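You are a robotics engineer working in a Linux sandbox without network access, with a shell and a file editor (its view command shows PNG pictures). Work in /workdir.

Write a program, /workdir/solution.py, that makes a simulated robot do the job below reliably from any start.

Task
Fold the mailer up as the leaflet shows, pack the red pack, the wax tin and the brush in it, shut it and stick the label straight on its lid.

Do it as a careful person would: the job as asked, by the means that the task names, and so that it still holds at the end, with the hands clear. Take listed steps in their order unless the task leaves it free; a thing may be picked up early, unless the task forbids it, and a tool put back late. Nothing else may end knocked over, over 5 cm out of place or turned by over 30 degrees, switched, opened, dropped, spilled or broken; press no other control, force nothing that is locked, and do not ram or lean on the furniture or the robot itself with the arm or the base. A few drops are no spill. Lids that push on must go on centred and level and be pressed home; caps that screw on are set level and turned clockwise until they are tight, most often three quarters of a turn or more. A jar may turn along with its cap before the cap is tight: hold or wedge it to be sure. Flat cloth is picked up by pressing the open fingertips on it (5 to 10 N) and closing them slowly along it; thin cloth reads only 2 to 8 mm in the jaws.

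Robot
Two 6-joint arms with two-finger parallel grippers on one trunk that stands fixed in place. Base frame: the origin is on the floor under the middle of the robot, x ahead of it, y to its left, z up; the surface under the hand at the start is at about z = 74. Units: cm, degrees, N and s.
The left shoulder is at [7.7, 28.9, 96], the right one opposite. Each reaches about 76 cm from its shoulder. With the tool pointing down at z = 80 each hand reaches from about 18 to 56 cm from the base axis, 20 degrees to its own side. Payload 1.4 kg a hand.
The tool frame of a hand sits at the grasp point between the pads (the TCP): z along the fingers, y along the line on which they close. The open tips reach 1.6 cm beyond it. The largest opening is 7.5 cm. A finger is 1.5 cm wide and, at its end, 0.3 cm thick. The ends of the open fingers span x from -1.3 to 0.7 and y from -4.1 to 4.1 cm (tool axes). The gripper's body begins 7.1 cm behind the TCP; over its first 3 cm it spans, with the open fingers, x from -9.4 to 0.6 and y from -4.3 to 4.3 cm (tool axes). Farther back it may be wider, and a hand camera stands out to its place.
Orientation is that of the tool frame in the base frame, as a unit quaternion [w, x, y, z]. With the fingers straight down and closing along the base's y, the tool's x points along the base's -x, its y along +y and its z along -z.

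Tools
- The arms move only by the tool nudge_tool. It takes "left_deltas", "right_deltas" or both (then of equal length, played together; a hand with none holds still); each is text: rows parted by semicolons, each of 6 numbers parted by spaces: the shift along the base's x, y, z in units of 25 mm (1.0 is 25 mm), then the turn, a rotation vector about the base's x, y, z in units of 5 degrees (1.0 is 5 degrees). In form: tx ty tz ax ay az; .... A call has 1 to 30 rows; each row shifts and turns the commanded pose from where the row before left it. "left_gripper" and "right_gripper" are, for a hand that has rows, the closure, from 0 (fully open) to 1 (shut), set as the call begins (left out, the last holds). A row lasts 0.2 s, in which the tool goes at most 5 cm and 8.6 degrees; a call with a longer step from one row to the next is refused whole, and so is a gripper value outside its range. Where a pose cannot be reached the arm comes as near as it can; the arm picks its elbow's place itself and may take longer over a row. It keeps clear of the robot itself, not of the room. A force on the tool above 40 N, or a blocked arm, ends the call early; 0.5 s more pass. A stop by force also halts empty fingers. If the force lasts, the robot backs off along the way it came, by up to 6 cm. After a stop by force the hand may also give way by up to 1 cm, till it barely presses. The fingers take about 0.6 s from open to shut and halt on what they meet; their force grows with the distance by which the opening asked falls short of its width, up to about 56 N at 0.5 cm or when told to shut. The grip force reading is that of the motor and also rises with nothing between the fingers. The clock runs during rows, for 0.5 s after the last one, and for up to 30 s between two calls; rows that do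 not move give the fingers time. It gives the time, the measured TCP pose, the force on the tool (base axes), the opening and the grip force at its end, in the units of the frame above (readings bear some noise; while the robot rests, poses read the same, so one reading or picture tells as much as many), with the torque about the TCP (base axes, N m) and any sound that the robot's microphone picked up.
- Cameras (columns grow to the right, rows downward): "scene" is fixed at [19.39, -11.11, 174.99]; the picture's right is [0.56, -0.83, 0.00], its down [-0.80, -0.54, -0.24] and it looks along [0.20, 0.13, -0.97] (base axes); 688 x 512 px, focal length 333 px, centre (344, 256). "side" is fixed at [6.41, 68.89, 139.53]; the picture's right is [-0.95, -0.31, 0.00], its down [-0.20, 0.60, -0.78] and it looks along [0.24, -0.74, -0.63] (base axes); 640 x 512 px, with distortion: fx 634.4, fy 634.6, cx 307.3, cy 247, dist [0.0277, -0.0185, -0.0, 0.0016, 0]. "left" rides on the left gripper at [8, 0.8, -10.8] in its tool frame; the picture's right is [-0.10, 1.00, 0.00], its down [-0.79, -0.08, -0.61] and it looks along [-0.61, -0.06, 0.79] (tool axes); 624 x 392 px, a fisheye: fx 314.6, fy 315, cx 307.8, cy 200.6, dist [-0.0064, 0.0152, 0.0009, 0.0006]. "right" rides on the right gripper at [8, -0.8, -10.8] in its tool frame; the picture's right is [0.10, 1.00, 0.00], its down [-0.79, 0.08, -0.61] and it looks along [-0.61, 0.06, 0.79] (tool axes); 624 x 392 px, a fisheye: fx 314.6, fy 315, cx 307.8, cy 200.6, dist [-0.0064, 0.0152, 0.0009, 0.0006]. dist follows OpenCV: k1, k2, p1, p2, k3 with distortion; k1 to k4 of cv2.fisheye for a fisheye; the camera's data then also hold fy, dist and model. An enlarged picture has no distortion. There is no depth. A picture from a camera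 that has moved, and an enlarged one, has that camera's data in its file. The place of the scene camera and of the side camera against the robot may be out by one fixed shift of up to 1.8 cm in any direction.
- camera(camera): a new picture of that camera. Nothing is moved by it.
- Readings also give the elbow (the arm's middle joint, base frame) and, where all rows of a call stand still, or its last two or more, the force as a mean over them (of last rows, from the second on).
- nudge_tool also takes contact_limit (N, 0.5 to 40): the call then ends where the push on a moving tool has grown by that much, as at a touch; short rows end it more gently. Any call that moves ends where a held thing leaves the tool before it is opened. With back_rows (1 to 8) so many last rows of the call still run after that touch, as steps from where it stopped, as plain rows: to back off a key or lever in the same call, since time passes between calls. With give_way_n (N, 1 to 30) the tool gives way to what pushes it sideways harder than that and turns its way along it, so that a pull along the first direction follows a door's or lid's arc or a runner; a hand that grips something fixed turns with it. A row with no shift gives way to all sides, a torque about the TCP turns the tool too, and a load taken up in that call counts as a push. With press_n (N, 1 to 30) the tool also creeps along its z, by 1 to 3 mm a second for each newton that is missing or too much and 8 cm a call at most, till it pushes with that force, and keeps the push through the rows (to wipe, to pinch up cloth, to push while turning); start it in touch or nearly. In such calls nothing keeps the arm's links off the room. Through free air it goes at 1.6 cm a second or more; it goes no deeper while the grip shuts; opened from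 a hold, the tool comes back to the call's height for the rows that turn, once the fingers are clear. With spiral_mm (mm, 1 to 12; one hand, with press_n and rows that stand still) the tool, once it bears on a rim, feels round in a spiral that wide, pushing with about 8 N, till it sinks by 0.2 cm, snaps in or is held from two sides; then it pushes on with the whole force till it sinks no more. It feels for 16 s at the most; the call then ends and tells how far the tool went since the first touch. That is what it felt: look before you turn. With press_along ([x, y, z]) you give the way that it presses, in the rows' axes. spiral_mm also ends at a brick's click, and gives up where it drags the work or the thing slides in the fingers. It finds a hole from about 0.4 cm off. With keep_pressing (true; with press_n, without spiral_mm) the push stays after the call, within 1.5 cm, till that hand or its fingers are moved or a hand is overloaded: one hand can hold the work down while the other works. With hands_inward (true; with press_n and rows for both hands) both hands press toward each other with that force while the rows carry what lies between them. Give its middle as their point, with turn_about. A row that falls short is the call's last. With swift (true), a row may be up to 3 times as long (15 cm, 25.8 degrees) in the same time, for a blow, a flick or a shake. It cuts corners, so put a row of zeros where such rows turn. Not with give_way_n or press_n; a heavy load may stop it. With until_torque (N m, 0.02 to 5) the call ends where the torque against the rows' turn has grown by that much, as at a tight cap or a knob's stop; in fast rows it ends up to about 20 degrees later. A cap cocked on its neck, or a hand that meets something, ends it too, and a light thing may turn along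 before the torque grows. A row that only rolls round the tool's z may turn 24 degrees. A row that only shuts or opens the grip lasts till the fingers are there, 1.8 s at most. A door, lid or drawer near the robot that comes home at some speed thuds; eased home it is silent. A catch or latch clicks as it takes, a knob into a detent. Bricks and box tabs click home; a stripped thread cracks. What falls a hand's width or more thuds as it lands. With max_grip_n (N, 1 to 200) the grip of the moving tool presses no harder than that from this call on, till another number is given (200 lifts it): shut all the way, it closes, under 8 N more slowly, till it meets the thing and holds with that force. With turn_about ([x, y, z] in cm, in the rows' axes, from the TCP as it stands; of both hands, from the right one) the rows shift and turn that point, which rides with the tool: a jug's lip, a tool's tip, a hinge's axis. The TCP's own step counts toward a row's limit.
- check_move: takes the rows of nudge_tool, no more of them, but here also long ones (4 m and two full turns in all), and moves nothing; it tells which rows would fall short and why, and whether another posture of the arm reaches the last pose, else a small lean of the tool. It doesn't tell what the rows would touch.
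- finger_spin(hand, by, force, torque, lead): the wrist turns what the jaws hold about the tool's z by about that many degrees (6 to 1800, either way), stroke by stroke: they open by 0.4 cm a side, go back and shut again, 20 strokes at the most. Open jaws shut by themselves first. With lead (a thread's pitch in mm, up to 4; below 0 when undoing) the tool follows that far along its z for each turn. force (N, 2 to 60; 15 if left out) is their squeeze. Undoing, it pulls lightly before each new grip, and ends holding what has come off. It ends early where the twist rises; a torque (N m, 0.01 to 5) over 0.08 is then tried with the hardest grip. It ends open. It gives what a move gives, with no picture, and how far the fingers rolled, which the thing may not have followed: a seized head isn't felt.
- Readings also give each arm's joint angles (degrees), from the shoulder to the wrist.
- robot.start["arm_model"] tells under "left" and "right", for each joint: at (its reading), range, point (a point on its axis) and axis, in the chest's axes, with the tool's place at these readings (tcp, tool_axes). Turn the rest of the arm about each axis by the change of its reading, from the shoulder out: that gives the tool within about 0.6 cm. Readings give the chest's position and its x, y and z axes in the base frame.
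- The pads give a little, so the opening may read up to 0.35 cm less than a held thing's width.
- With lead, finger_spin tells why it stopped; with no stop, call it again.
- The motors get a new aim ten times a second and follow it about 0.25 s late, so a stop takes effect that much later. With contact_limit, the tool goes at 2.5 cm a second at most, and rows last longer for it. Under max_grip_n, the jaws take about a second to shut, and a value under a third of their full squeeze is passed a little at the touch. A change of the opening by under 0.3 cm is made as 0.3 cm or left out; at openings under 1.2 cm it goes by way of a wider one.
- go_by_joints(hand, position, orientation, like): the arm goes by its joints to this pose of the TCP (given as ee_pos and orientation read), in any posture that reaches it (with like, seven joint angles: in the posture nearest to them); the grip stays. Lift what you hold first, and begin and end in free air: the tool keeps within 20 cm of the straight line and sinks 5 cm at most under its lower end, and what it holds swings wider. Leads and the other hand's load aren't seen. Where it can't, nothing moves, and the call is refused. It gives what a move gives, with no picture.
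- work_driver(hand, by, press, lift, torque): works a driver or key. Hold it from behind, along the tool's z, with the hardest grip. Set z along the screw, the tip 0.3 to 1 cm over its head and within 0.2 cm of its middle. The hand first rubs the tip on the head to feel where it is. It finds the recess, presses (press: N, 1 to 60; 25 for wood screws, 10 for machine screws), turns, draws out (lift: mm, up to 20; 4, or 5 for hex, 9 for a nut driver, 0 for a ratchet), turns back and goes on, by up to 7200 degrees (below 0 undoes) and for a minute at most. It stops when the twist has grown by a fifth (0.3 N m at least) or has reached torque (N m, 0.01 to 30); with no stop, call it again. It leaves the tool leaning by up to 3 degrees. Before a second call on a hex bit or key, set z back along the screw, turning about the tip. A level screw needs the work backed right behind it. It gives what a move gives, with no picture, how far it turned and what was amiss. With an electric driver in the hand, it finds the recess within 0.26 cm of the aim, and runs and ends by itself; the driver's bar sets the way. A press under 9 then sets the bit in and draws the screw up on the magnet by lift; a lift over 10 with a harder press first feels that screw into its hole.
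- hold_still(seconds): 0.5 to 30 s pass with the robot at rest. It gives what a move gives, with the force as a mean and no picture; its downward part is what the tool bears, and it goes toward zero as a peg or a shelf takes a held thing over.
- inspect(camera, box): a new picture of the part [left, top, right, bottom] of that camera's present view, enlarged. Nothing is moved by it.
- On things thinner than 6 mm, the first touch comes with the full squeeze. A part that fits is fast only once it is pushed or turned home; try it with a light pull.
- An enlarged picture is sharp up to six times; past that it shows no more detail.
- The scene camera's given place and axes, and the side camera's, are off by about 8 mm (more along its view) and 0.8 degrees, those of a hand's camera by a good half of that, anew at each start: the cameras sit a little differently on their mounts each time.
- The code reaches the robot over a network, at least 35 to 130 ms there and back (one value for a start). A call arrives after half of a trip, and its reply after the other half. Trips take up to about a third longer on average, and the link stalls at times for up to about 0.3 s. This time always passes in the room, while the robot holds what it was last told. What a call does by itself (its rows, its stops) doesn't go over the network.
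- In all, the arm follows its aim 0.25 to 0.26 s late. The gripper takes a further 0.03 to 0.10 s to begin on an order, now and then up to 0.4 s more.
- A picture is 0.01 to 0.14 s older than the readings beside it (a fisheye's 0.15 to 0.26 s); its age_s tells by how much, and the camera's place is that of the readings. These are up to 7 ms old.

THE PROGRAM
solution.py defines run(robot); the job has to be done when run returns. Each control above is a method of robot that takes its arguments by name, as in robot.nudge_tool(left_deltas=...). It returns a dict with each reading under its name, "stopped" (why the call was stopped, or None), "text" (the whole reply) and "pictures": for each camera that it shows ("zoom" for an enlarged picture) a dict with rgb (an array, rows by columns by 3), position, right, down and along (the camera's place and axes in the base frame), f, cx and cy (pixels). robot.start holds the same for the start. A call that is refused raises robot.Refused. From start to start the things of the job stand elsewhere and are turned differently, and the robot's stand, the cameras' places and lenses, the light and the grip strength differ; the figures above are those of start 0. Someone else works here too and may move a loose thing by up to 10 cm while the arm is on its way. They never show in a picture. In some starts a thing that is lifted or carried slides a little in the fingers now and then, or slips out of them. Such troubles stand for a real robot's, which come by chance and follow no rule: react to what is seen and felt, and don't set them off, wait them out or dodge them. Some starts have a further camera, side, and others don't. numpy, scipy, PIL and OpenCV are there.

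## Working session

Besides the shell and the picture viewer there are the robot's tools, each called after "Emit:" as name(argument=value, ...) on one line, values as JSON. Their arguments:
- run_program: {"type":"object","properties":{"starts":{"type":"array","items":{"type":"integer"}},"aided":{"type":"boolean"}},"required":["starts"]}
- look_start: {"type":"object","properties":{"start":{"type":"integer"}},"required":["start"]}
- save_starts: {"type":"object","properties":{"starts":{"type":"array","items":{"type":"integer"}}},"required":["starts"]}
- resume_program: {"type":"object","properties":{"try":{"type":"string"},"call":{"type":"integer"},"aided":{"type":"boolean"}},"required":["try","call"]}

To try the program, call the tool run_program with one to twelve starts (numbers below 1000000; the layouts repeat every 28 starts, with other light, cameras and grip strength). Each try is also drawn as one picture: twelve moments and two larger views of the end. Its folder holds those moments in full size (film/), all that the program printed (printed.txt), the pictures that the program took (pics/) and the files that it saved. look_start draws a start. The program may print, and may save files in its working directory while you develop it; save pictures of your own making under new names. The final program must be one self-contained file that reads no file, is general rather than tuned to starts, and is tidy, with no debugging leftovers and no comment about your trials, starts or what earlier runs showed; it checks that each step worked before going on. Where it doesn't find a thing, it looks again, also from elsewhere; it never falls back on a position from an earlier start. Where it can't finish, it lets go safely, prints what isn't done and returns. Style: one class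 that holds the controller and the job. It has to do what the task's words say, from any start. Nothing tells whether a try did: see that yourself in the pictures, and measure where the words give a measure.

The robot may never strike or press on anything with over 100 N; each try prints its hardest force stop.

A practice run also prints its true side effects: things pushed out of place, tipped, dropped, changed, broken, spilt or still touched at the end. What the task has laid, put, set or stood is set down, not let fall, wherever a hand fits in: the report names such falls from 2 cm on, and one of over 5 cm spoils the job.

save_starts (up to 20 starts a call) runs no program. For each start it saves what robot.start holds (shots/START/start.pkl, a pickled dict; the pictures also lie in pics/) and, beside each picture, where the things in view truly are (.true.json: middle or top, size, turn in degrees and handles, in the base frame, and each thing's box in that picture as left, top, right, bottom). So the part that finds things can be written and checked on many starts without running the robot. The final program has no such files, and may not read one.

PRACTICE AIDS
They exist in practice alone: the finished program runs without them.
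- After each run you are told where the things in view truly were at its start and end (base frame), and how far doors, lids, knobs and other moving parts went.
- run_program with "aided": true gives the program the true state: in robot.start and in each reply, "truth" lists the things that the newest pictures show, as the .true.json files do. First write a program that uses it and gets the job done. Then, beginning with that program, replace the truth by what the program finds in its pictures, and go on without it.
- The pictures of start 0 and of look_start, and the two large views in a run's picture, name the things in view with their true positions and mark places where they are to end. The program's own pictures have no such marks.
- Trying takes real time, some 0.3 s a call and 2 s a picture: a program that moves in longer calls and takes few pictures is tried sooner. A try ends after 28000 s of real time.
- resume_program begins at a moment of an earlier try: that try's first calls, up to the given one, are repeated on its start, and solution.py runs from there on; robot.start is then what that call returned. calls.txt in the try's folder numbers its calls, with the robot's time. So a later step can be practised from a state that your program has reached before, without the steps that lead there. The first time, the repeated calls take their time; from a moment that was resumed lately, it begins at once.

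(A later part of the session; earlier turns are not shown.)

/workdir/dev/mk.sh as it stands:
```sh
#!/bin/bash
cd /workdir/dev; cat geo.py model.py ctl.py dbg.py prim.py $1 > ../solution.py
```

```bash
cd /workdir/src && wc -l *.py | tail -50 && cat sight.py
```

```text
    23 const.py
   282 ctl.py
    25 dry.py
     3 e.py
    15 e1.py
     3 e2.py
    12 e3.py
     8 ed.py
   288 finish.py
   458 fold.py
   188 geo.py
    79 harness.py
    20 lib.py
   157 model.py
    19 p_.py
   134 plan.py
   163 see.py
   307 sight.py
    15 t10.py
     5 t11.py
     6 t12.py
    11 t13.py
    10 t14.py
    12 t15.py
    13 t16.py
    12 t17.py
    12 t18.py
     9 t19.py
     4 t2.py
    32 t20.py
    21 t21.py
    13 t3.py
    18 t4.py
    14 t5.py
    28 t6.py
     8 t7.py
    20 t8.py
    20 t9.py
    11 v1.py
     7 v2.py
  2485 total


GRID = np.stack(np.meshgrid(np.arange(12, 78, 0.5), np.arange(-52, 66, 0.5), TABLE, indexing="ij"), -1)[:, :, 0]


def sample(image, pixels):
    return ndimage.map_coordinates(image, [pixels[..., 1], pixels[..., 0]], order=1, mode="constant")


def fill(image, pixels, value=1):
    cv2.fillPoly(image, [np.round(np.clip(pixels, -5000, 5000) * 16).astype(np.int32)], value, shift=4)
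    return image


def make_view(picture, camera, hidden=()):
    """A picture with its colours measured against the table's, and `card`: 1 on cardboard, -1 off it, 0 where unsure."""
    rgb = cv2.GaussianBlur(picture["rgb"].astype(np.float32), (0, 0), 0.8) + 8
    some = rgb[::4, ::4].reshape(-1, 3)
    plain = some[np.ptp(np.log(some), axis=1) < 0.24]
    plain = plain[plain[:, 1] > max(70, 0.5 * np.percentile(some[:, 0], 95))]
    red, green, blue = np.moveaxis(rgb / (np.median(plain, 0) if len(plain) > 100 else np.percentile(some[:, 0], 95)), 2, 0)
    card = np.clip(np.log(red / blue) / 0.23 - 1, -1, 1)
    sure = (np.abs(np.log(red * blue / green ** 2) + 0.1) < 0.35) & (red > np.where(card > 0, 0.2, 0.55))
    view = SimpleNamespace(picture=picture, camera=camera, red=red, green=green, blue=blue, maps={},
                           card=(card * sure).astype(np.float32), seen=np.ones(card.shape, np.float32))
    if picture.get("model") == "fisheye":
        view.seen = cv2.circle(0 * view.seen, (int(picture["cx"]), int(picture["cy"])), int(picture["f"]), 1, -1)
    for points in hidden:
        view.seen[solid_mask(view, points) > 0] = 0
    view.card *= np.maximum(view.seen, (card > 0) & (red > 0.45))
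    return view


@lru_cache(None)
def panel_rim(name):
    """Points around a panel of the flat blank, each followed by one just outside, one farther along and one above."""
    outline = PANELS[name].outline
    if cv2.contourArea(outline.astype(np.float32), True) < 0:
        outline = outline[::-1]
    rim = []
    for a, b in zip(outline, np.roll(outline, -1, 0)):
        along = np.r_[unit(b - a), 0]
        for point in np.linspace(a, b, int(np.linalg.norm(b - a) / 0.6) + 1, endpoint=False):
            rim.append(np.r_[point, CARD / 2] + CARD / 2 * np.array([0 * UP, np.cross(along, UP), along, UP]))
    return np.array(rim)


def mailer_rims(folds):
    return np.vstack([carry(panel_frame(name, folds), panel_rim(name)) for name in PANELS])


def mailer_mask(view, pixels):
    mask = np.zeros(view.card.shape, np.uint8)
    for outline in np.split(pixels, np.cumsum([len(panel_rim(name)) for name in PANELS])[:-1]):
        fill(mask, outline)
    return mask


def covered(evidence, mask):
    return cv2.mean(evidence, mask)[0] * cv2.countNonZero(mask)


def pixel_size(view, point):
    return np.linalg.norm(point - view.camera[:3, 3]) / view.picture["f"]


def mailer_score(views, frame, rims):
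    """Square centimetres of cardboard, less those of other things, that the mailer would cover in the views."""
    points = carry(frame, rims[:, 0])
    return sum(covered(view.card, mailer_mask(view, project(view.picture, view.camera, points))) * pixel_size(view, frame[:3, 3]) ** 2
               for view in views)


def find_edges(view, camera, rims, reach):
    """For the rim points on the silhouette, how many pixels farther out the cardboard really ends."""
    pixels = project(view.picture, camera, rims)
    out, along, above = np.moveaxis(pixels[:, 1:] - pixels[:, :1], 1, 0)
    normals = unit(along[:, ::-1] * (1, -1))
    normals *= np.sign((normals * out).sum(1))[:, None]
    facing = np.sign(((rims[:, 3] - rims[:, 0]) * (camera[:3, 3] - rims[:, 0])).sum(1))
    pixels = pixels[:, 0] + above * facing[:, None]
    mask = mailer_mask(view, pixels).astype(np.float32)
    chosen = np.flatnonzero((sample(1 - mask, pixels[:, None] + normals[:, None] * vec(3, 6)[:, None]).min(1) > 0.9)
                            & (sample(mask, pixels - 4 * normals) > 0.9))
    offsets = np.arange(-reach - 4, reach + 4.1, 0.5)
    profiles = sample(view.card, pixels[chosen, None] + normals[chosen, None] * offsets[:, None])
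    windows = np.lib.stride_tricks.sliding_window_view(profiles, 17, axis=1)
    strength = np.minimum(windows[..., :4].mean(2), -windows[..., -4:].mean(2)) + 0.25 * (windows[..., 6] - windows[..., 10])
    best = (strength - 0.1 * np.abs(offsets[8:-8]) / reach).argmax(1)
    found = strength.max(1) > 0.6
    windows = windows[np.arange(len(best)), best][found]
    high, low = windows[:, :3].mean(1), windows[:, -3:].mean(1)
    misses = offsets[best[found]] - 0.25 + 0.5 * (windows.sum(1) - 17 * low) / np.maximum(high - low, 0.5)
    telling = (np.abs(profiles[:, [0, -1]]).min(1) > 0.5) | found
    return chosen[found], normals[chosen[found]], misses, telling.sum()


def fit_outline(views, model, spread, reaches=(1.2, 0.8, 0.5, 0.3, 0.25)):
    """Fit the terms of `model(view, terms)`, which gives a camera pose and rim points, to the cardboard's edges."""
    terms, prior = np.zeros(len(spread)), np.diag(np.asarray(spread, float) ** -2)
    for reach in reaches:
        slopes, misses, telling = [], [], 0
        for view in views:
            camera, rims = model(view, terms)
            size = pixel_size(view, rims[:60, 0].mean(0))
            chosen, normals, miss, count = find_edges(view, camera, rims, max(2, round(reach / size)))
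            models = [model(view, terms + step) for step in np.vstack([0 * terms, 0.01 * np.eye(len(terms))])]
            across = np.array([(project(view.picture, camera, rims[chosen, 0]) * normals).sum(1) for camera, rims in models])
            slopes.append((across[1:] - across[0]).T / 0.01 * size)
            misses.append(miss * size)
            telling += count
        slopes, misses, step = np.vstack(slopes), np.concatenate(misses), 0 * terms
        for _ in range(5):
            weighted = slopes.T / (1 + ((misses - slopes @ step) / (reach / 3)) ** 2) / 0.15 ** 2
            step = np.linalg.solve(weighted @ slopes + prior, weighted @ misses - prior @ terms)
        terms = terms + step
    return SimpleNamespace(terms=terms, weight=weighted @ slopes, count=len(misses), share=len(misses) / max(telling, 1))


def place_camera(view, rims, doubt):
    """Where a camera must be to see the mailer as it does, with its aim in doubt by some degrees."""
    points, outside = rims[::4, 0], rims[::4, 0] + 8 * (rims[::4, 1] - rims[::4, 0])
    free = sample(mailer_mask(view, project(view.picture, view.camera, rims[:, 0])), project(view.picture, view.camera, outside)) == 0
    pairs = np.array([points + 0.6 * (points - outside), points - 0.6 * (points - outside)])[:, free]
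    soft = cv2.GaussianBlur(view.card, (0, 0), 3)
    steps = np.linspace(-doubt, doubt, 2 * int(min(doubt + 2, 6)) + 1)
    cameras = [view.camera @ pose(rotation=turn(angles)) for angles in block(steps, steps, steps[::2])]
    start = max(cameras, key=lambda camera: vec(1, -1) @ sample(soft, project(view.picture, camera, pairs)).sum(1))
    fit = fit_outline([view], lambda view, terms: (shifted(start, terms), rims), np.repeat([1.2, doubt / 2], 3), (1.5, 1.2, 0.8, 0.5, 0.3, 0.25))
    fit.camera = shifted(start, fit.terms)
    return fit


def search_mailer(views, places, folds):
    """The place near one of those given at which the mailer's shape best covers the cardboard in the views."""
    rims = mailer_rims(folds)

    def score(place):
        return mailer_score(views, on_table(*place), rims)

    return max((climb(score, start, (2, 2, 8)) for start in sorted(places, key=score)[-4:]), key=lambda found: found[1])[0]


def fit_mailer(views, places, folds, loose):
    """The mailer's place and folds in the views; the `loose` folds may be at any angle, the others are nearly known."""
    folds, place = dict(folds), places[0]
    for starts in (places, None):
        place = search_mailer(views, [place] if starts is None else starts, folds)
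        for name in loose:
            angles = np.r_[folds[name], 0, folds["back wall"]] if name == "base" else np.r_[folds[name], np.arange(-12, 125, 6)]
            folds[name] = max(angles, key=lambda angle: mailer_score(views, on_table(*place), mailer_rims({**folds, name: angle}))
                              - 0.01 * abs(angle - angles[0]))

    def state(terms):
        return on_table(*place + terms[:3]), {name: folds[name] + change for name, change in zip(PANELS, terms[3:])}

    @lru_cache(None)
    def rims(*terms):
        box, angles = state(terms)
        return carry(box, mailer_rims(angles))

    def model(view, terms):
        errors = terms[3 + len(PANELS):].reshape(-1, 6)[[other is view for other in views]][0]
        return shifted(view.camera, errors), rims(*terms[:3 + len(PANELS)])

    spread = [2, 2, 8] + [12 if name in loose else 0.7 for name in PANELS] + [0.1, 0.1, 0.1, 0.25, 0.25, 0.25] * len(views)
    fit = fit_outline(views, model, spread)
    fit.box, fit.folds = state(fit.terms)
    return fit


def find_fingertips(pictures, mount):
    """Pixels of the two open fingertips, which stay put in all pictures of a hand's camera."""
    brightness = np.percentile([picture["rgb"][..., 0] for picture in pictures], 70, axis=0)
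    tips = []
    for left, top in project(pictures[0], mount, FINGER_ENDS).astype(int) - 20:
        patch = cv2.resize(brightness[top:top + 40, left:left + 40], None, fx=4, fy=4)
        dark = np.argwhere(patch <= (patch[0].mean() + np.percentile(patch, 3)) / 2)
        tips.append((dark[dark[:, 0] < dark[0, 0] + 8].mean(0)[::-1] + 0.5) / 4 - 0.5 + (left, top))
    return np.array(tips)


def climb(score, start, steps, rounds=4):
    """Pattern search for the terms with the highest score."""
    terms, steps = np.array(start, float), np.diag(steps).astype(float)
    best = score(terms)
    while rounds:
        trials = terms + np.vstack([steps, -steps])
        scores = [score(trial) for trial in trials]
        if max(scores) > best:
            terms, best = trials[np.argmax(scores)], max(scores)
        else:
            steps, rounds = steps / 2, rounds - 1
    return terms, best


def evidence(view, name):
    """For each pixel, from -1 to 1, how much it looks like the named thing; 0 where it is hidden."""
    if name not in view.maps:
        redness, warmth = np.log(view.red / view.green), np.log(view.red / view.blue)
        dark = np.minimum((0.5 - np.maximum(view.red, view.green)) / 0.08, (redness + 0.3) / 0.1)
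        likeness = {
            "red pack": lambda: np.minimum((redness - 0.55) / 0.2, (redness - 0.7 * warmth) / 0.1),
            "wax tin": lambda: np.minimum((-redness - 0.28) / 0.12, (warmth - redness) / 0.06),
            "brush": lambda: np.minimum(np.maximum(dark, (redness - 0.3) / 0.05), (0.2 + 0.6 * warmth - redness) / 0.1),
            "wood": lambda: np.minimum(np.minimum(redness - 0.35, view.red - 0.25) / 0.05, (0.2 + 0.6 * warmth - redness) / 0.1),
            "label feeder": lambda: np.where(view.green > 1.15, 0, dark + 0.6),
            "label": lambda: np.minimum((view.blue - 0.8) / 0.2, (0.3 - warmth) / 0.2),
            "leaflet": lambda: (warmth - 0.07) / 0.05 * (view.red > 0.5),
            "table": lambda: np.minimum((0.15 - np.abs(warmth) - np.abs(redness)) / 0.05, (view.green - 0.55) / 0.1),
        }[name]()
        likeness = np.clip(likeness, -1, 1).astype(np.float32)
        if name == "red pack":
            lettering = int(4 / pixel_size(view, np.r_[view.camera[:2, 3], TABLE])) | 1
            likeness = cv2.morphologyEx(likeness, cv2.MORPH_CLOSE, cv2.getStructuringElement(cv2.MORPH_ELLIPSE, (lettering, lettering)))
        view.maps[name] = likeness * view.seen
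    return view.maps[name]


def top_view(views, name, height):
    """The share of the views in which each place of GRID, at this height, looks like the named thing."""
    found, seen = 0, 0.3
    for view in views:
        points = GRID + UP * height
        pixels = project(view.picture, view.camera, points)
        rays = view.camera[:3, 3] - points
        weight = sample(view.seen, pixels) * unit(rays)[..., 2] ** 2 * (rays @ view.camera[:3, 2] < 0)
        found, seen = found + weight * (sample(evidence(view, name), pixels) + 1) / 2, seen + weight
    return found / seen


def solid_mask(view, points):
    mask = np.zeros(view.card.shape, np.uint8)
    points = points[unit(points - view.camera[:3, 3]) @ view.camera[:3, 2] > 0.25]
    if len(points) < 3:
        return mask
    return fill(mask, cv2.convexHull(project(view.picture, view.camera, points).astype(np.float32))[:, 0])


def fit_solid(views, name, places):
    """The best of the places for a loose thing, refined, and how much more it looks like the thing there than around."""
    body, label = np.maximum(solid_points(name), (-99, -99, TIN_RIM if name == "wax tin" else 0)), carry(LABEL_SEAT, LABEL)

    def total(place, points, kind=None):
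        return sum(covered(evidence(view, kind) if kind else view.seen, solid_mask(view, carry(on_table(*place), points))) for view in views)

    def score(place):
        return total(place, body, name) + (3 * total(place, label, "label") if name == "label feeder" else 0)

    place, best = climb(score, max(places, key=score), (1, 1, 10), 5)
    wider = body * (1.6, 1.6, 1)
    around = (total(place, wider, name) - total(place, body, name)) / (total(place, wider) - total(place, body) + 1)
    share = ((best - 100) / (total(place, body) + 100) - around) / 2
    if name == "brush":
        WOOD.append((total(place, body, "wood") / (total(place, body) + 1) + 1) / 2)
        share *= min(1, 4 * (total(place, body, "wood") / (total(place, body) + 1) + 1))
    return on_table(*place), share


def find_thing(views, name, allowed):
    """Where a loose thing stands among the allowed places of GRID, or None."""
    size = SOLIDS[name].max(0)
    found = top_view(views, name, size[2] - 0.3)
    radius = np.linalg.norm(block(*[np.arange(-9, 9.1, 0.5)] * 2, 0), axis=1).reshape(37, 37)
    inside, ring = radius < size[1], np.abs(radius - 1.2 * size[0] - 1.2) < 0.5
    score = cv2.filter2D(found, -1, inside / inside.sum() - 1.5 * ring / ring.sum()) * allowed
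    peaks = np.argwhere((score == ndimage.maximum_filter(score, 13)) & (score > 0.1))
    starts, least = (block((0, -3, 3), (0, -4, 4), (-30, 0, 30)), 0.72) if name == "label feeder" else (block(0, 0, range(-90, 90, 20)), 0.25)
    fits = [fit_solid(views, name, starts + (*GRID[i, j, :2], 0)) for i, j in sorted(peaks, key=lambda peak: score[tuple(peak)])[-4:]]
    frame, share = max(fits, key=lambda fit: fit[1], default=(None, 0))
    return frame if share > least else None


def find_leaflet(views, box):
    """Where the leaflet stands behind the blank."""
    for view in views:
        evidence(view, "leaflet")[mailer_mask(view, project(view.picture, view.camera, carry(box, mailer_rims({})[:, 0]))) > 0] = -1
    return fit_solid(views, "leaflet", block(box[0, 3] + np.arange(28, 50, 5), np.arange(-24, 25, 8), (-20, 0, 20)))[0]


def find_label(views, frame):
    """The pose of the label, seen against the lid near the given frame, or None."""
    def placed(terms):
        return frame @ about(LABEL[0], (0, terms[3], 0)) @ pose((*terms[:2], 0), turn((0, 0, terms[2])))

    def contrast(view, terms):
        inner, outer = (solid_mask(view, carry(placed(terms), LABEL + border * np.sign(LABEL))) for border in (0, 0.7))
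        return cv2.mean(view.card, outer & ~inner)[0] - cv2.mean(view.card, inner)[0]

    def score(terms):
        return sum(contrast(view, terms) for view in views) - (terms[3] / 80) ** 2

    starts = np.pad(block((0, -1.5, 1.5), (0, -1.5, 1.5), (0, -12, 12)), ((0, 0), (0, 1)))
    terms = climb(score, max(starts, key=score), (0.6, 0.6, 6, 6), 5)[0]
    return placed(terms) if any(contrast(view, terms) > 0.7 for view in views) else None


def robot_cover(arm, tool, own):
    """Clouds of points whose hulls cover what an arm hides, from its own camera or from another."""
    fingers = [part.points for part in hand_parts(arm.side, round(arm.width, 1))[:6]]
    clouds = [carry(tool, (points[:, None] + block((0, 0.4), (-0.25, 0.4), (0, 0.3)) * vec(1, np.sign(points[:, 1].mean()), 1)).reshape(-1, 3))
              for points in fingers]
    clouds.append(carry(tool, block((-9.4, -4, 0.6), np.linspace(-7.5, 7.5, 5), (-9, -5))))
    if not own:
        spikes = unit(block(*[(-1, 0, 1)] * 3))
        clouds += [ball[:3] + spikes * (ball[3] + 1) for ball in np.vstack([arm_balls(arm, arm.angles), hand_balls(tool)[8:]])]
    return clouds + [block((4, 16.7), arm.side * (y + vec(0, 2.5, 5)), (79.2, 86.2)) for y in range(0, 42, 4)]
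```

```bash
cd /workdir/src && cat t20.py t21.py ed.py mk.sh && cat const.py
```

```text
from lib import *
import warnings,re; warnings.simplefilter('ignore')
from multiprocessing import Pool
cv2.setNumThreads(1)
WOOD=find_thing.__globals__["WOOD"]=[]
def one(r):
    n=int([l for l in open(rundir(r)+'/log.txt') if 'DONE finding' in l][0].split()[0]); n0=int([l for l in open(rundir(r)+'/log.txt') if 'DONE measuring' in l][0].split()[0])
    S=SimpleNamespace(**pickle.load(open(rundir(r)+'/state%d.pkl'%n,'rb')))
    f=open(rundir(r)+'/views.pkl','rb'); V=[]
    while f.peek(1):
        d=pickle.load(f)
        if d['n']>n: break
        if d['n']>n0: V.append(mk(d))
    o=[]; g=find_thing.__globals__; fs=g['fit_solid']
    for name in ("label feeder","brush"):
        t=S.truth[name]; T=S.G@on_table(*t['centre'][:2],t['yaw']+90); C=[]
        def spy(v,nm,p):
            fr,sh=fs(v,nm,p); C.append((sh,fr,WOOD[-1:])); return fr,sh
        g['fit_solid']=spy
        left = GRID[..., 1] > S.box[1, 3] + 8
        find_thing(V,name,~left if name in ITEMS else left & (GRID[..., 0] > 22)); g['fit_solid']=fs
        s=name[0]+':'
        for sh,fr,wd in sorted(C,key=lambda c:-c[0]):
            e=place_of(inverse(T)@fr); ok=np.hypot(*e[:2])<2
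            s+=' %.2f%s'%(sh,'' if ok else '@%d,%d'%tuple(fr[:2,3]))
            if name[0]=="b": s+="(%.2f)"%wd[0]
            if 0:
                M=[solid_mask(v,carry(fr@LABEL_SEAT,LABEL)) for v in V]; s+='(w%.1f%s)'%(sum(covered(evidence(v,'label'),m) for v,m in zip(V,M))/(1+sum(covered(v.seen,m) for v,m in zip(V,M))),' %d'%e[2] if ok else '')
        o.append(s)
    return r+' '+' | '.join(o)
R=[d.split('/')[-1].replace('start','') for a in sys.argv[1:] for d in sorted(glob.glob('/workdir/runs/%s_start*'%a),key=lambda d:int(d.split('start')[1]))]
for l in Pool(2).map(one,R): print(l)
from lib import *
import warnings; warnings.simplefilter('ignore')
def survey_views(r):
    n=int([l for l in open(rundir(r)+'/log.txt') if 'DONE finding' in l][0].split()[0]); n0=int([l for l in open(rundir(r)+'/log.txt') if 'DONE measuring' in l][0].split()[0])
    S=SimpleNamespace(**pickle.load(open(rundir(r)+'/state%d.pkl'%n,'rb')))
    f=open(rundir(r)+'/views.pkl','rb'); V=[]
    while f.peek(1):
        d=pickle.load(f)
        if d['n']>n: break
        if d['n']>n0: V.append(mk(d))
    return S,V
if __name__=='__main__':
  ims=[]
  for r,p in (('120_1',(31,-47)),('120_8',(33,-46)),('120_10',(15,-37))):
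    S,V=survey_views(r); P=np.array([(*p,75),S.truth['brush']['centre']])
    V=[v for v in V if v.d['name']=='right']
    for v in (V[0],V[1],V[3]):
        im=v.picture['rgb'].copy()
        for q,c in zip(project(v.picture,v.camera,P),((255,0,255),(0,255,0))): cv2.circle(im,tuple(np.clip(q,-99,999).astype(int)),45,c)
        ims.append(im)
  show(ims,3,.7)
import re
def rep(f,a,b,n=1):
    s=open(f).read(); assert s.count(a)>=1,(f,a); assert n==0 or s.count(a)==n,(f,a,s.count(a)); open(f,'w').write(s.replace(a,b))
def put(f,name,text):
    """replace a def (method or function) by text"""
    s=open(f).read(); m=re.search(r'^( *)def %s\(.*?(?=^\1(def |@|# )|^\S|\Z)'%name,s,re.S|re.M); assert m,(f,name)
    tail=re.search(r'\n*\Z',m[0])[0]
    open(f,'w').write(s[:m.start()]+(text.strip('\n')+tail if text.strip() else '')+s[m.end():])
#!/bin/bash
cd /workdir/src; cat geo.py model.py sight.py const.py ctl.py see.py plan.py fold.py finish.py harness.py ${1:-e.py} > ../solution.py; python3 -m py_compile ../solution.py


# Where each hand looks at the blank from: ahead, outward and above its middle, then yaw, pitch and roll.
STUDY_POSES = ((0, 10, 20, 0, 0, 0), (0, 6, 15, 40, 5, 0), (2, 8, 15, 90, 5, 0), (8, 4, 13, 100, 15, 10),
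               (0, 10, 13, 90, 30, 0), (-4, 14, 13, 90, 46, 0), (-4, 4, 12, 60, 25, -15), (-4, 0, 12, 20, 15, 15),
               (-1, 6, 12, 0, 30, 0), (-1, 16, 12, 0, 15, 38), (0, 8, 13, 0, 26, 22), (4, 10, 13, -20, 8, 10))
# Where each hand looks over the table from: x, distance to its own side, yaw.
SURVEY_POSES = ((32, 42, 70), (46, 38, 0), (48, 22, 70), (34, 22, 70), (40, 8, 0))
# For each stage: the best place for the mailer, and the hardest hand poses as hands, u, v outward, z, yaw, pitch, roll.
STAGES = {
    "back ears": ((32, 0, 0), ((HANDS, 8.5, 15.9, 0.7, 0, 25, 30), (HANDS, 8, 10.5, 1, 0, 18, -36), (HANDS, 2.5, 8, 0.5, 50, 26, 8),
                               (HANDS, 8, 15.5, 0, 0, 10, 0))),
    "back wall": ((37, 1, 0), ((HANDS, 0, 14.5, 0.5, 80, 20, 0), (HANDS, 8.4, 9.5, 2.4, 0, -8, 0))),
    "front": ((39, 2, 0), ((HANDS, -10.8, 11.8, 2.6, 90, 40, 0), (HANDS, -5.6, 4, 4, 90, 35, 0), (HANDS, 3.2, 14.5, 1.5, 90, 20, 0))),
    "right side": ((40, 0, 0), ((HANDS, 8.4, 9.5, 2.4, 0, 8, 0), (HANDS, 5, 9.4, 3.7, 0, 52, 0), (["left"], -1.5, 9.4, 9, 0, 38, 0),
                                (["right"], 0, 24.5, 1.2, 0, 10, 42), (["right"], -2.3, 19, 7, 0, 16, 35))),
    "left side": ((39, -3, 0), ((["left"], 0, 24.5, 1.2, 0, 10, 42), (["left"], -2.3, 10, 2.6, 0, 18, 0), (["left"], -2.3, 19, 7, 0, 16, 35),
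                                (["left"], 0, 4.4, 5, 0, 30, 18), (["right"], 0, 9.4, 4, 0, 30, 0))),
    "lid": ((38, -4, 0), ((HANDS, 5.65, 4.5, 25, 90, 35, 0), (["left"], 10, 12, 11.8, 90, 54, 0),
                          (["right"], 10, 12, 11.8, 90, 68, 0))),
    "tuck": ((41, -4, 13), ((["right"], 0.4, 6.3, 7.8, 90, 66, -77), (["left"], -1, 1.5, 7.5, 90, 36, -10))),
}
PITCHES = (-42, -33, -23, -12, -4, 5, 14, 23, 32, 42, 50)
```

```bash
cd /workdir/src && cat ctl.py see.py
```

```text
class Trouble(Exception):
    """A step did not work out."""


class MailerJob:
    """Drives both arms; folds, packs, shuts and labels the mailer."""

    def __init__(self, robot):
        self.robot = robot
        self.reply = robot.start
        self.arms = {name: make_arm(robot.start, name) for name in HANDS}
        self.left, self.right = self.arms.values()
        for arm in self.arms.values():
            arm.command = read_pose(robot.start, arm.name)
            arm.trim = np.zeros(6)
            arm.push = np.zeros(3)
            arm.mount = inverse(arm.command) @ camera_pose(robot.start["pictures"][arm.name])
            arm.tips = None
            arm.adrift = False
        self.scene_error = np.eye(4)
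        self.cameras = HANDS
        self.box = on_table(33, 0)
        self.folds = dict.fromkeys(PANELS, 0.0)
        self.things = {}
        self.bare = None
        self.clicked = False
        self.nip_places = {name: cycle((-0.75, -1.0, -0.5)) for name in PANELS}
        self.scan_shifts = cycle(((0, 0, 0), (0, 0, 0), (0, 5, -4), (4, -4, -2), (-4, 0, -5)))
        self.take(robot.start)

    # Motion

    def take(self, reply):
        self.reply = reply
        self.clicked |= "click" in reply.get("text", "")
        for arm in self.arms.values():
            angles = np.array(reply[arm.name + "_joint angles"])[JOINTS]
            tool, places, axes = chain(arm, angles)
            slope = np.c_[np.radians(np.cross(axes, tool[:3, 3] - places)), axes].T
            miss = difference(read_pose(reply, arm.name), tool)
            arm.angles = angles + np.clip(np.linalg.lstsq(slope, miss, rcond=1e-3)[0], -0.06, 0.06)
            arm.width = reply[arm.name + "_gripper_width"]
        return reply

    def where(self, arm):
        return true_pose(arm, arm.angles, arm.way)

    def aimed(self, arm):
        return true_pose(arm, arm.aim, 0.0)

    def order(self, arm, aim, push):
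        """The pose to command so that the arm comes to rest at `aim` and pushes with `push`."""
        tool, places, axes = chain(arm, aim)
        friction = FRICTION * vec(1, 0.3 + 0.07 * weight_torques(arm, aim)[1], 1, 1, 1, 1)
        lead = DROOP + arm.trim + arm.way * (friction + PLAY)
        angles = aim + lead + np.cross(axes, tool[:3, 3] - places) @ push / 100 / GAIN
        return chain(arm, np.clip(angles, arm.limits[:, 0] - 0.5, arm.limits[:, 1] + 0.5))[0]

    def send(self, orders, rest=2, **options):
        """Play lists of commanded poses, one list for each hand named."""
        arms = [self.arms[name] for name in orders]
        ahead = list(zip(*(poses + poses[-1:] * rest for poses in orders.values())))
        while ahead:
            rows, done, last = [], [], [arm.command for arm in arms]
            for index, poses in enumerate(ahead):
                steps = np.array([difference(*pair) for pair in zip(poses, last)])
                parts = int(max(1, np.ceil(np.linalg.norm(steps.reshape(-1, 2, 3), axis=2) / vec(4.9, 8.4)).max()))
                if len(rows) + parts > 30:
                    break
                rows, done, last = rows + [steps / parts / np.repeat([2.5, 5], 3)] * parts, done + [index] * parts, poses
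            text = {arm.name + "_deltas": ";".join(" ".join("%.5f" % x for x in row[i]) for row in rows) for i, arm in enumerate(arms)}
            try:
                reply = self.take(self.robot.nudge_tool(**text, **options))
            except self.robot.Refused as refusal:
                reply = {**self.reply, "stopped": str(refusal)}
            short = [key + " " + str(reply[key]) for key in reply if "out of reach" in key]
            if short: self.log('SHORT', short[0][-90:])
            for arm in arms:
                arm.adrift |= bool(short)
            short = [text for text in short for cm, degrees in re.findall(r"by ([\d.]+) cm and ([\d.]+) deg", text)
                     if float(cm) > 1 or float(degrees) > 5]
            for arm, commanded in zip(arms, last):
                arm.command = read_pose(reply, arm.name) if reply["stopped"] or short else commanded
            if "left the tool" in (reply["stopped"] or ""):
                row = re.search(r"row (\d+)", reply["stopped"])
                ahead = ahead[done[int(row[1]) - 1 if row else -1]:]
            elif reply["stopped"] or short:
                for arm in arms:
                    arm.aim, arm.push, arm.trim, arm.adrift = arm.angles.copy(), np.zeros(3), np.zeros(6), True
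                raise Trouble(reply["stopped"] or short[0])
            else:
                ahead = ahead[done[-1] + 1:]

    def move(self, paths, speed=8.0, push=None, grip=None, within=None, **options):
        """Lead the real tools through lists of poses, all hands in step."""
        paths = {name: [self.aimed(self.arms[name])] + (list(p) if isinstance(p, list) else [p]) for name, p in paths.items()}
        tracks = {name: [] for name in paths}
        stages = max(map(len, paths.values())) - 1
        ramp = max(np.linalg.norm((push or {}).get(name, 0) - self.arms[name].push) for name in paths) / 2.0
        for k in range(stages):
            legs = {name: (p[min(k, len(p) - 1)], p[min(k + 1, len(p) - 1)]) for name, p in paths.items()}
            gaps = {name: difference(b, a) for name, (a, b) in legs.items()}
            count = int(max(1, ramp / stages, *(np.ceil(max(np.linalg.norm(g[:3]) / (0.2 * speed), np.linalg.norm(g[3:]) / min(7.5, 1.2 * speed)))
                                 for g in gaps.values())))
            for name in paths:
                tracks[name] += [shifted(legs[name][0], gaps[name] * (i + 1) / count) for i in range(count)]
        aims = {}
        for name, track in tracks.items():
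            aims[name] = [self.arms[name].aim]
            for goal in track:
                aim, miss = solve(self.arms[name], goal, aims[name][-1])
                if miss > 0.5:
                    raise Trouble("the %s arm cannot reach %s %s" % (name, goal[:3, 3].round(), aim.round()))
                aims[name].append(aim)
        self.play(aims, push, grip, within, **options)

    def play(self, aims, push=None, grip=None, within=None, **options):
        """Lead the arms through lists of joint angles."""
        orders = {}
        for name in aims:
            arm = self.arms[name]
            pushes = np.linspace(arm.push, (push or {}).get(name, np.zeros(3)), len(aims[name]))
            orders[name] = []
            for aim, arm.push in zip(aims[name][1:], pushes[1:]):
                way = np.clip(arm.way + (aim - arm.aim) / 0.1, -1, 1)
                arm.trim *= np.exp(-np.abs(aim - arm.aim) / 8 - np.abs(way - arm.way))
                arm.aim, arm.way = aim, way
                orders[name].append(self.order(arm, aim, arm.push))
            arm.adrift |= arm.push.any()
        options.update({name + "_gripper": float(np.clip(1 - width / 7.5, 0, 1)) for name, width in (grip or {}).items()})
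        self.send(orders, **options)
        if within:
            self.settle(list(aims), within)

    def settle(self, names, within):
        """In free air, correct the commands till the tools rest where they should."""
        for _ in range(3):
            orders = {}
            for name in names:
                arm = self.arms[name]
                if np.linalg.norm(difference(self.aimed(arm), self.where(arm))[:3]) > within:
                    miss = arm.aim + PLAY * arm.way - arm.angles
                    off = np.abs(miss) > vec(0.15, 0.2, 0.2, 0.35, 0.4, 0.8)
                    same = miss * arm.way > 0
                    arm.trim = np.where(off, np.where(same, arm.trim + 0.8 * miss, -0.1 * np.sign(miss)), arm.trim)
                    arm.way = np.where(off, np.sign(miss), arm.way)
                    orders[name] = [self.order(arm, arm.aim, arm.push)]
            if not orders:
                break
            self.send(orders)

    def urge(self, goals, most=16, axes=(0, 0, 1), rounds=6, **options):
        """Bring hands to poses against a resistance along the given axes, pushing harder where they fall short."""
        push = {name: self.arms[name].push for name in goals}
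        for _ in range(rounds):
            self.move(goals, 4, push, **options)
            misses = {name: (goal - self.where(self.arms[name]))[:3, 3] * axes for name, goal in goals.items()}
            push = {name: np.clip(push[name] + np.clip(2.6 * miss, -3, 3), -most, (most, most, 0)) for name, miss in misses.items()}
            if all(np.linalg.norm(push[name] - self.arms[name].push) < 0.9 for name in goals):
                break

    def postures(self, arm, goal, slack=0.4):
        """Joint angles that reach the goal, or None."""
        wrist = carry(goal, (-4.4, 0, -16.6)) - arm.points[0]
        seed = vec(np.degrees(np.arctan2(wrist[1], wrist[0])), 25, 100, 45, 90, 0)
        halfway = shifted(goal, difference(true_pose(arm, seed, 0.0), goal) / 2)
        angles, miss = solve(arm, goal, solve(arm, halfway, seed)[0])
        return angles if miss < slack else None

    def route(self, arm, goal, width, extra):
        """Joint angles along a way to the goal that keeps clear of everything known."""
        end = self.postures(arm, goal)
        if end is None:
            raise Trouble("the %s arm cannot reach %s" % (arm.name, goal[:3, 3].round()))
        obstacles = self.obstacles(arm)
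        wide = max(arm.width, width or 0)
        nodes = [arm.aim, end]
        ends = [(self.aimed(arm), room(arm, arm.aim, wide, obstacles)), (goal, room(arm, end, wide, obstacles))]

        def marks(angles):
            return carry(chain(arm, angles)[0], [(0, 0, 0), (10, 0, -12), (-9, 0, -8)])

        def free(a, b):
            count = int(max(np.abs(b - a) @ vec(0.7, 0.5, 0.5, 0.4, 0.3, 0.2) / 2.0, 2))
            for share in np.random.default_rng(0).permutation(np.arange(1, count + 1) / count):
                angles = a + (b - a) * share
                due = min(gap - 0.25 + 0.15 * np.linalg.norm(marks(angles) - marks(node), axis=1).min() for node, (_, gap) in zip(nodes, ends))
                if room(arm, angles, wide, obstacles) < min(2.0 + extra, due):
                    return False
            return True

        known, rng = {}, np.random.default_rng(1)
        for attempt in range(6):
            for node, (frame, _) in zip(nodes[:2], ends):
                steps = [np.r_[UP * rise - back * frame[:3, 2], 0, 0, 0] for rise, back in ((6, 0), (14, 0), (24, 0), (0, 7), (8, 8))]
                if attempt > 1:
                    steps = rng.normal((-2, 6 * arm.side, 12, 0, -10, 0), (7, 10, 8, 15, 15, 25), (8, 6))
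                nodes += [solve(arm, shifted(frame, step), node)[0] for step in steps if attempt]
            flat = np.array([marks(node).ravel() for node in nodes])
            cost = cdist(flat, flat) + 0.1 * cdist(nodes, nodes) + 5
            while True:
                for (i, j), passable in known.items():
                    cost[i, j] = cost[j, i] = cost[i, j] * passable
                before = dijkstra(cost, indices=1, return_predecessors=True)[1]
                if before[0] < 0:
                    break
                route = [0]
                while route[-1] != 1:
                    route.append(before[route[-1]])
                legs = list(zip(route, route[1:]))
                if all(known[leg] if leg in known else known.setdefault(leg, free(nodes[leg[0]], nodes[leg[1]])) for leg in legs):
                    aims = [arm.aim]
                    for i, j in legs:
                        count = int(max(np.linalg.norm(marks(nodes[i]) - marks(nodes[j]), axis=1).max() / 2.6, np.abs(nodes[i] - nodes[j]).max() / 7)) + 1
                        aims += [*np.linspace(nodes[i], nodes[j], count + 1)[1:], nodes[j]]
                    return aims
        raise Trouble("no clear way for the %s arm to %s" % (arm.name, goal[:3, 3].round()))

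    def anchor(self, arm):
        """Name the commanded pose outright, as it is in doubt after a push or a move that fell short."""
        command = self.order(arm, arm.aim, np.zeros(3))
        x, y, z, w = Rotation.from_matrix(command[:3, :3]).as_quat().tolist()
        with suppress(self.robot.Refused):
            self.take(self.robot.go_by_joints(hand=arm.name, position=command[:3, 3].tolist(), orientation=[w, x, y, z],
                                              like=list(self.reply[arm.name + "_joint angles"])))
            arm.command, arm.push, arm.adrift = command, np.zeros(3), False

    def relax(self, arm):
        """End a push, and leave the hand where it is."""
        arm.aim, arm.push, arm.adrift = arm.angles - PLAY * arm.way, np.zeros(3), True
        self.anchor(arm)
        if arm.adrift:
            self.go(arm, self.aimed(arm), rest=0)

    def travel(self, arm, goal, grip=None, extra=0.0, **options):
        for attempt in range(3):
            if arm.adrift or np.linalg.norm((self.where(arm) - self.aimed(arm))[:3, 3]) > 1.3:
                self.anchor(arm)
            aims = self.route(arm, goal, grip, extra + attempt)
            try:
                return self.play({arm.name: aims}, grip=None if grip is None else {arm.name: grip}, **options)
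            except Trouble:
                if attempt == 2:
                    raise

    def obstacles(self, arm, but=None):
        other = self.other(arm)
        found = [balls(block((15.5, 13, 10, 7, 4), np.arange(-42, 42, 2), (80.2, 82.7, 85.2)), 2),
                 balls(block(6, (-30, 30), (88, 92, 96)), 7.5), arm_balls(other, other.angles), hand_balls(self.where(other))]
        if "label feeder" not in self.things:
            found.append(balls(block(np.arange(20, 60, 4), np.arange(-40, 56, 4), TABLE + 3), 4.7))
        found.append(balls(self.mailer_points(self.box), CARD / 2))
        return np.vstack(found + [balls(carry(frame, solid_points(name)), 0.3) for name, frame in self.things.items() if name != but])

    def other(self, arm):
        return self.left if arm is self.right else self.right

    def at(self, point, rotation, tip=TIP):
        return self.box @ tip_at(point, rotation, tip)

    def go(self, arm, path, speed=12, press=None, grip=None, **options):
        """Move one hand; `press` is a downward force, or a force in the mailer's frame."""
        push = None if press is None else {arm.name: -UP * press if np.isscalar(press) else self.box[:3, :3] @ press}
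        self.move({arm.name: path}, speed, push, None if grip is None else {arm.name: grip}, **options)

    def jaws(self, arm, width, force=200):
        """Set the opening; under a force limit the fingers are slow, so wait till they stand."""
        for rest in (4, 5, 4, 4):
            before = arm.width
            self.move({arm.name: self.aimed(arm)}, push={arm.name: arm.push}, grip={arm.name: width}, max_grip_n=force, rest=rest)
            if force == 200 or arm.width < width + 0.35 or before - arm.width < 0.9:
                break

    def rise(self, arm, height):
        if arm.push.any():
            self.go(arm, pose(0.7 * UP) @ self.where(arm), speed=3, rest=0)
        self.go(arm, pose(height * UP) @ self.aimed(arm))

    def park(self, arm):
        self.travel(arm, pose((32, 40 * arm.side, 97), lean(arm, 50, 5)), 7.5, max_grip_n=200)

    # Seeing

    def view(self, name, points=None):
        """A new picture of a camera, enlarged around the points if any are given."""
        hidden = [cloud for arm in self.arms.values() for cloud in robot_cover(arm, self.where(arm), arm.name == name)]
        if name in HANDS:
            return make_view(self.robot.camera(camera=name)["pictures"][name], self.camera(self.arms[name]), hidden)
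        if points is None:
            picture = self.robot.camera(camera=name)["pictures"][name]
        else:
            whole = self.robot.start["pictures"][name]
            pixels = project(whole, self.scene_error @ camera_pose(whole), points)
            size = vec(*whole["rgb"].shape[1::-1])
            low = np.clip(pixels.min(0) - 0.05 * whole["f"], 0, size - 60)
            high = np.clip(pixels.max(0) + 0.05 * whole["f"], low + 60, size)
            picture = self.robot.inspect(camera=name, box=[int(x) for x in (*low, *high)])["pictures"]["zoom"]
        return make_view(picture, self.scene_error @ camera_pose(picture), hidden)

    def camera(self, arm):
        return self.where(arm) @ shifted(arm.mount, arm.errors[6:12])

    def look(self, *names, guesses=((),)):
        """Measure where the mailer is and how it is folded; the named folds have been worked on, and may be as in one of the guesses."""
        views = [self.view(name, self.mailer_points(self.box)) for name in self.cameras]
        guesses = [{**self.folds, **dict(zip(names, guess))} for guess in guesses]
        place, names = place_of(self.box), ("base", "back wall", *names)
        fit = max((fit_mailer(views, [place], folds, names) for folds in guesses), key=lambda fit: fit.share)
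        if fit.share < 0.8:
            places = place + block((0, -5, 5, -10, 10), (0, -5, 5, -10, 10), (0, -20, 20))
            names += ("front wall", "left outer wall", "right outer wall", "lid")
            fit = max(fit, fit_mailer(views, places, guesses[0], names), key=lambda fit: fit.share)
        if fit.share < 0.55 or fit.count < 40:
            raise Trouble("the mailer cannot be made out")
        self.box, self.folds = fit.box, fit.folds
        return fit

    def find_blank(self):
        self.folds = dict.fromkeys(PANELS, 0.0)
        for arm in self.arms.values():
            arm.errors = ERROR_MEAN
            self.travel(arm, pose((33, 30 * arm.side, 97), lean(arm, 60, 3)), 7.5)
        places = block(np.arange(20, 51, 5), np.arange(-15, 26, 5), np.arange(-40, 41, 20))
        self.box = on_table(*search_mailer([self.view(name) for name in ("scene", *HANDS)], places, self.folds))

    def calibrate(self):
        """Learn the errors of both arms and their cameras from views of the flat blank."""
        self.find_blank()
        sightings, pictures, rims = [], {name: [] for name in HANDS}, mailer_rims({})
        for arm, poses in ((self.left, STUDY_POSES), (self.right, STUDY_POSES), (self.left, STUDY_POSES[1:3])):
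            self.park(self.other(arm))
            middle = vec(max(self.box[0, 3], 31), arm.side * max(arm.side * self.box[1, 3], -11), TABLE)
            for x, y, z, *angles in poses:
                try:
                    self.travel(arm, pose(middle + (x, arm.side * y, z), lean(arm, *angles)))
                except Trouble:
                    continue
                view = self.view(arm.name)
                fit = place_camera(view, carry(self.box, rims), 10 if len(pictures[arm.name]) < 2 else 4)
                if fit.count > 50 and fit.share > 0.8:
                    doubt = 0.1 * np.linalg.inv(fit.weight + 1e-4 * np.eye(6)) + np.diag(np.repeat([0.05, 0.1], 3) ** 2)
                    sightings.append((arm, arm.angles, arm.way, inverse(self.box) @ fit.camera, np.linalg.cholesky(np.linalg.inv(doubt)).T))
                    pictures[arm.name].append(view.picture)
                    if len(pictures[arm.name]) in (1, 2, 3, 6):
                        self.solve_errors(sightings)
            if len(pictures[arm.name]) < 7 or sightings[-1][0] is not arm:
                raise Trouble("the %s camera did not see the mailer well enough" % arm.name)
            arm.tips = find_fingertips(pictures[arm.name], shifted(arm.mount, arm.errors[6:12]))
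            misfit = self.solve_errors(sightings)
        self.log('calibrated', misfit, len(sightings))
        if misfit > 2:
            raise Trouble("the views of the mailer do not agree")
        self.calibrate_scene()
        self.park(self.left)
        self.calibrate_scene()

    def calibrate_scene(self):
        rims = carry(self.box, mailer_rims(self.folds))
        view = self.view("scene", rims[:, 0])
        fit = place_camera(view, rims, 2)
        self.log('scene', fit.count, fit.share, fit.terms)
        if fit.count > 100 and fit.share > 0.8:
            self.scene_error = fit.camera @ inverse(camera_pose(view.picture))
            self.cameras = ("scene", *HANDS)

    def solve_errors(self, sightings):
        loads = [weight_torques(arm, angles) for arm, angles, *_ in sightings]

        def misses(terms):
            box, errors = on_table(*terms[:3]), dict(zip(HANDS, terms[3:].reshape(2, -1)))
            found = [(errors[name] - ERROR_MEAN) / ERROR_SPREAD for name in HANDS]
            mounts = {name: shifted(arm.mount, errors[name][6:12]) for name, arm in self.arms.items()}
            for (arm, angles, way, camera, weight), load in zip(sightings, loads):
                found.append(weight @ difference(true_pose(arm, angles, way, errors[arm.name], load) @ mounts[arm.name], box @ camera))
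            for name, arm in self.arms.items():
                if arm.tips is not None:
                    found.append((project(self.robot.start["pictures"][name], mounts[name], FINGER_ENDS) - arm.tips).ravel())
            return np.concatenate(found)

        best = least_squares(misses, np.r_[place_of(self.box), self.left.errors, self.right.errors], loss="soft_l1", f_scale=2, ftol=1e-3)
        self.box, (self.left.errors, self.right.errors) = on_table(*best.x[:3]), best.x[3:].reshape(2, -1)
        return np.sqrt(np.mean(best.fun ** 2))

    def scan(self, arm):
        """Views of this arm's half of the table, each time from somewhat other places."""
        views, aside = [], pose(next(self.scan_shifts))
        for x, y, yaw in SURVEY_POSES:
            with suppress(Trouble):
                self.travel(arm, pose((x, y * arm.side, 95), lean(arm, yaw, 10)) @ aside, 7.5, max_grip_n=200)
                views.append(self.view(arm.name))
        if self.folds["back wall"] > 80:
            self.hover(arm, carry(self.box, (-1, 0, 3)))
            views.append(self.view(arm.name))
        self.park(arm)
        return views

    def survey(self):
        """Find the label feeder, the leaflet and the things to pack."""
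        views = self.scan(self.left) + self.scan(self.right) + [self.view(name) for name in self.cameras[:-2]]
        left = GRID[..., 1] > self.box[1, 3] + 8
        for name in ("label feeder", *ITEMS):
            frame = find_thing(views, name, ~left if name in ITEMS else left & (GRID[..., 0] > 22))
            if frame is not None:
                self.things[name] = frame
        if "label feeder" not in self.things:
            raise Trouble("the label feeder was not found")
        self.bare = top_view(views, "table", 0) > 0.5
        self.things["leaflet"] = find_leaflet(views, self.box)

    def hover(self, arm, point):
        """Bring a hand over a point, with its camera on it."""
        obstacles, heading = self.obstacles(arm), heading_of(point - arm.points[0])
        for distance in (11, 17):
            for yaw, pitch in ((0, np.clip(point[0] - 42, 5, 25)), (40, 5), (80, 5), (0, 40), (40, -15), (80, -15)):
                rotation = lean(arm, yaw - arm.side * heading, pitch)
                goal = pose(point - rotation @ (-0.5, 0, distance), rotation)
                angles = self.postures(arm, goal)
                if angles is not None and angles[2] < 140 and room(arm, angles, 7.5, obstacles) > 2:
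                    return self.travel(arm, goal, 7.5, max_grip_n=200)

    def has_moved(self, name):
        """Whether the right hand's camera misses an item at the place where it was seen."""
        frame, share = fit_solid([self.view("right")], name, [place_of(self.things[name])])
        self.log('there', name, round(share, 2), (frame - self.things[name])[:2, 3].round(1))
        return share < 0.12 or np.linalg.norm((frame - self.things[name])[:2, 3]) > 1.2

    def locate(self, name):
        """Look at an item from close by; if it is not there any more, look for it all over the table."""
        arm = self.right
        for _ in range(4):
            frame = None
            if name in self.things:
                self.hover(arm, carry(self.things[name], UP))
                frame = find_thing([self.view(arm.name)], name, np.linalg.norm(GRID - self.things[name][:3, 3], axis=-1) < 14)
            if frame is not None and np.hypot(*(frame - self.things[name])[:2, 3]) < 2.5:
                self.things[name] = frame
                return
            self.things.pop(name, None)
            if frame is None:
                frame = find_thing(self.scan(arm) + [self.view(camera) for camera in self.cameras[:-2]], name, True)
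            if frame is not None:
                self.things[name] = frame
        raise Trouble("the %s was not found" % name)
```

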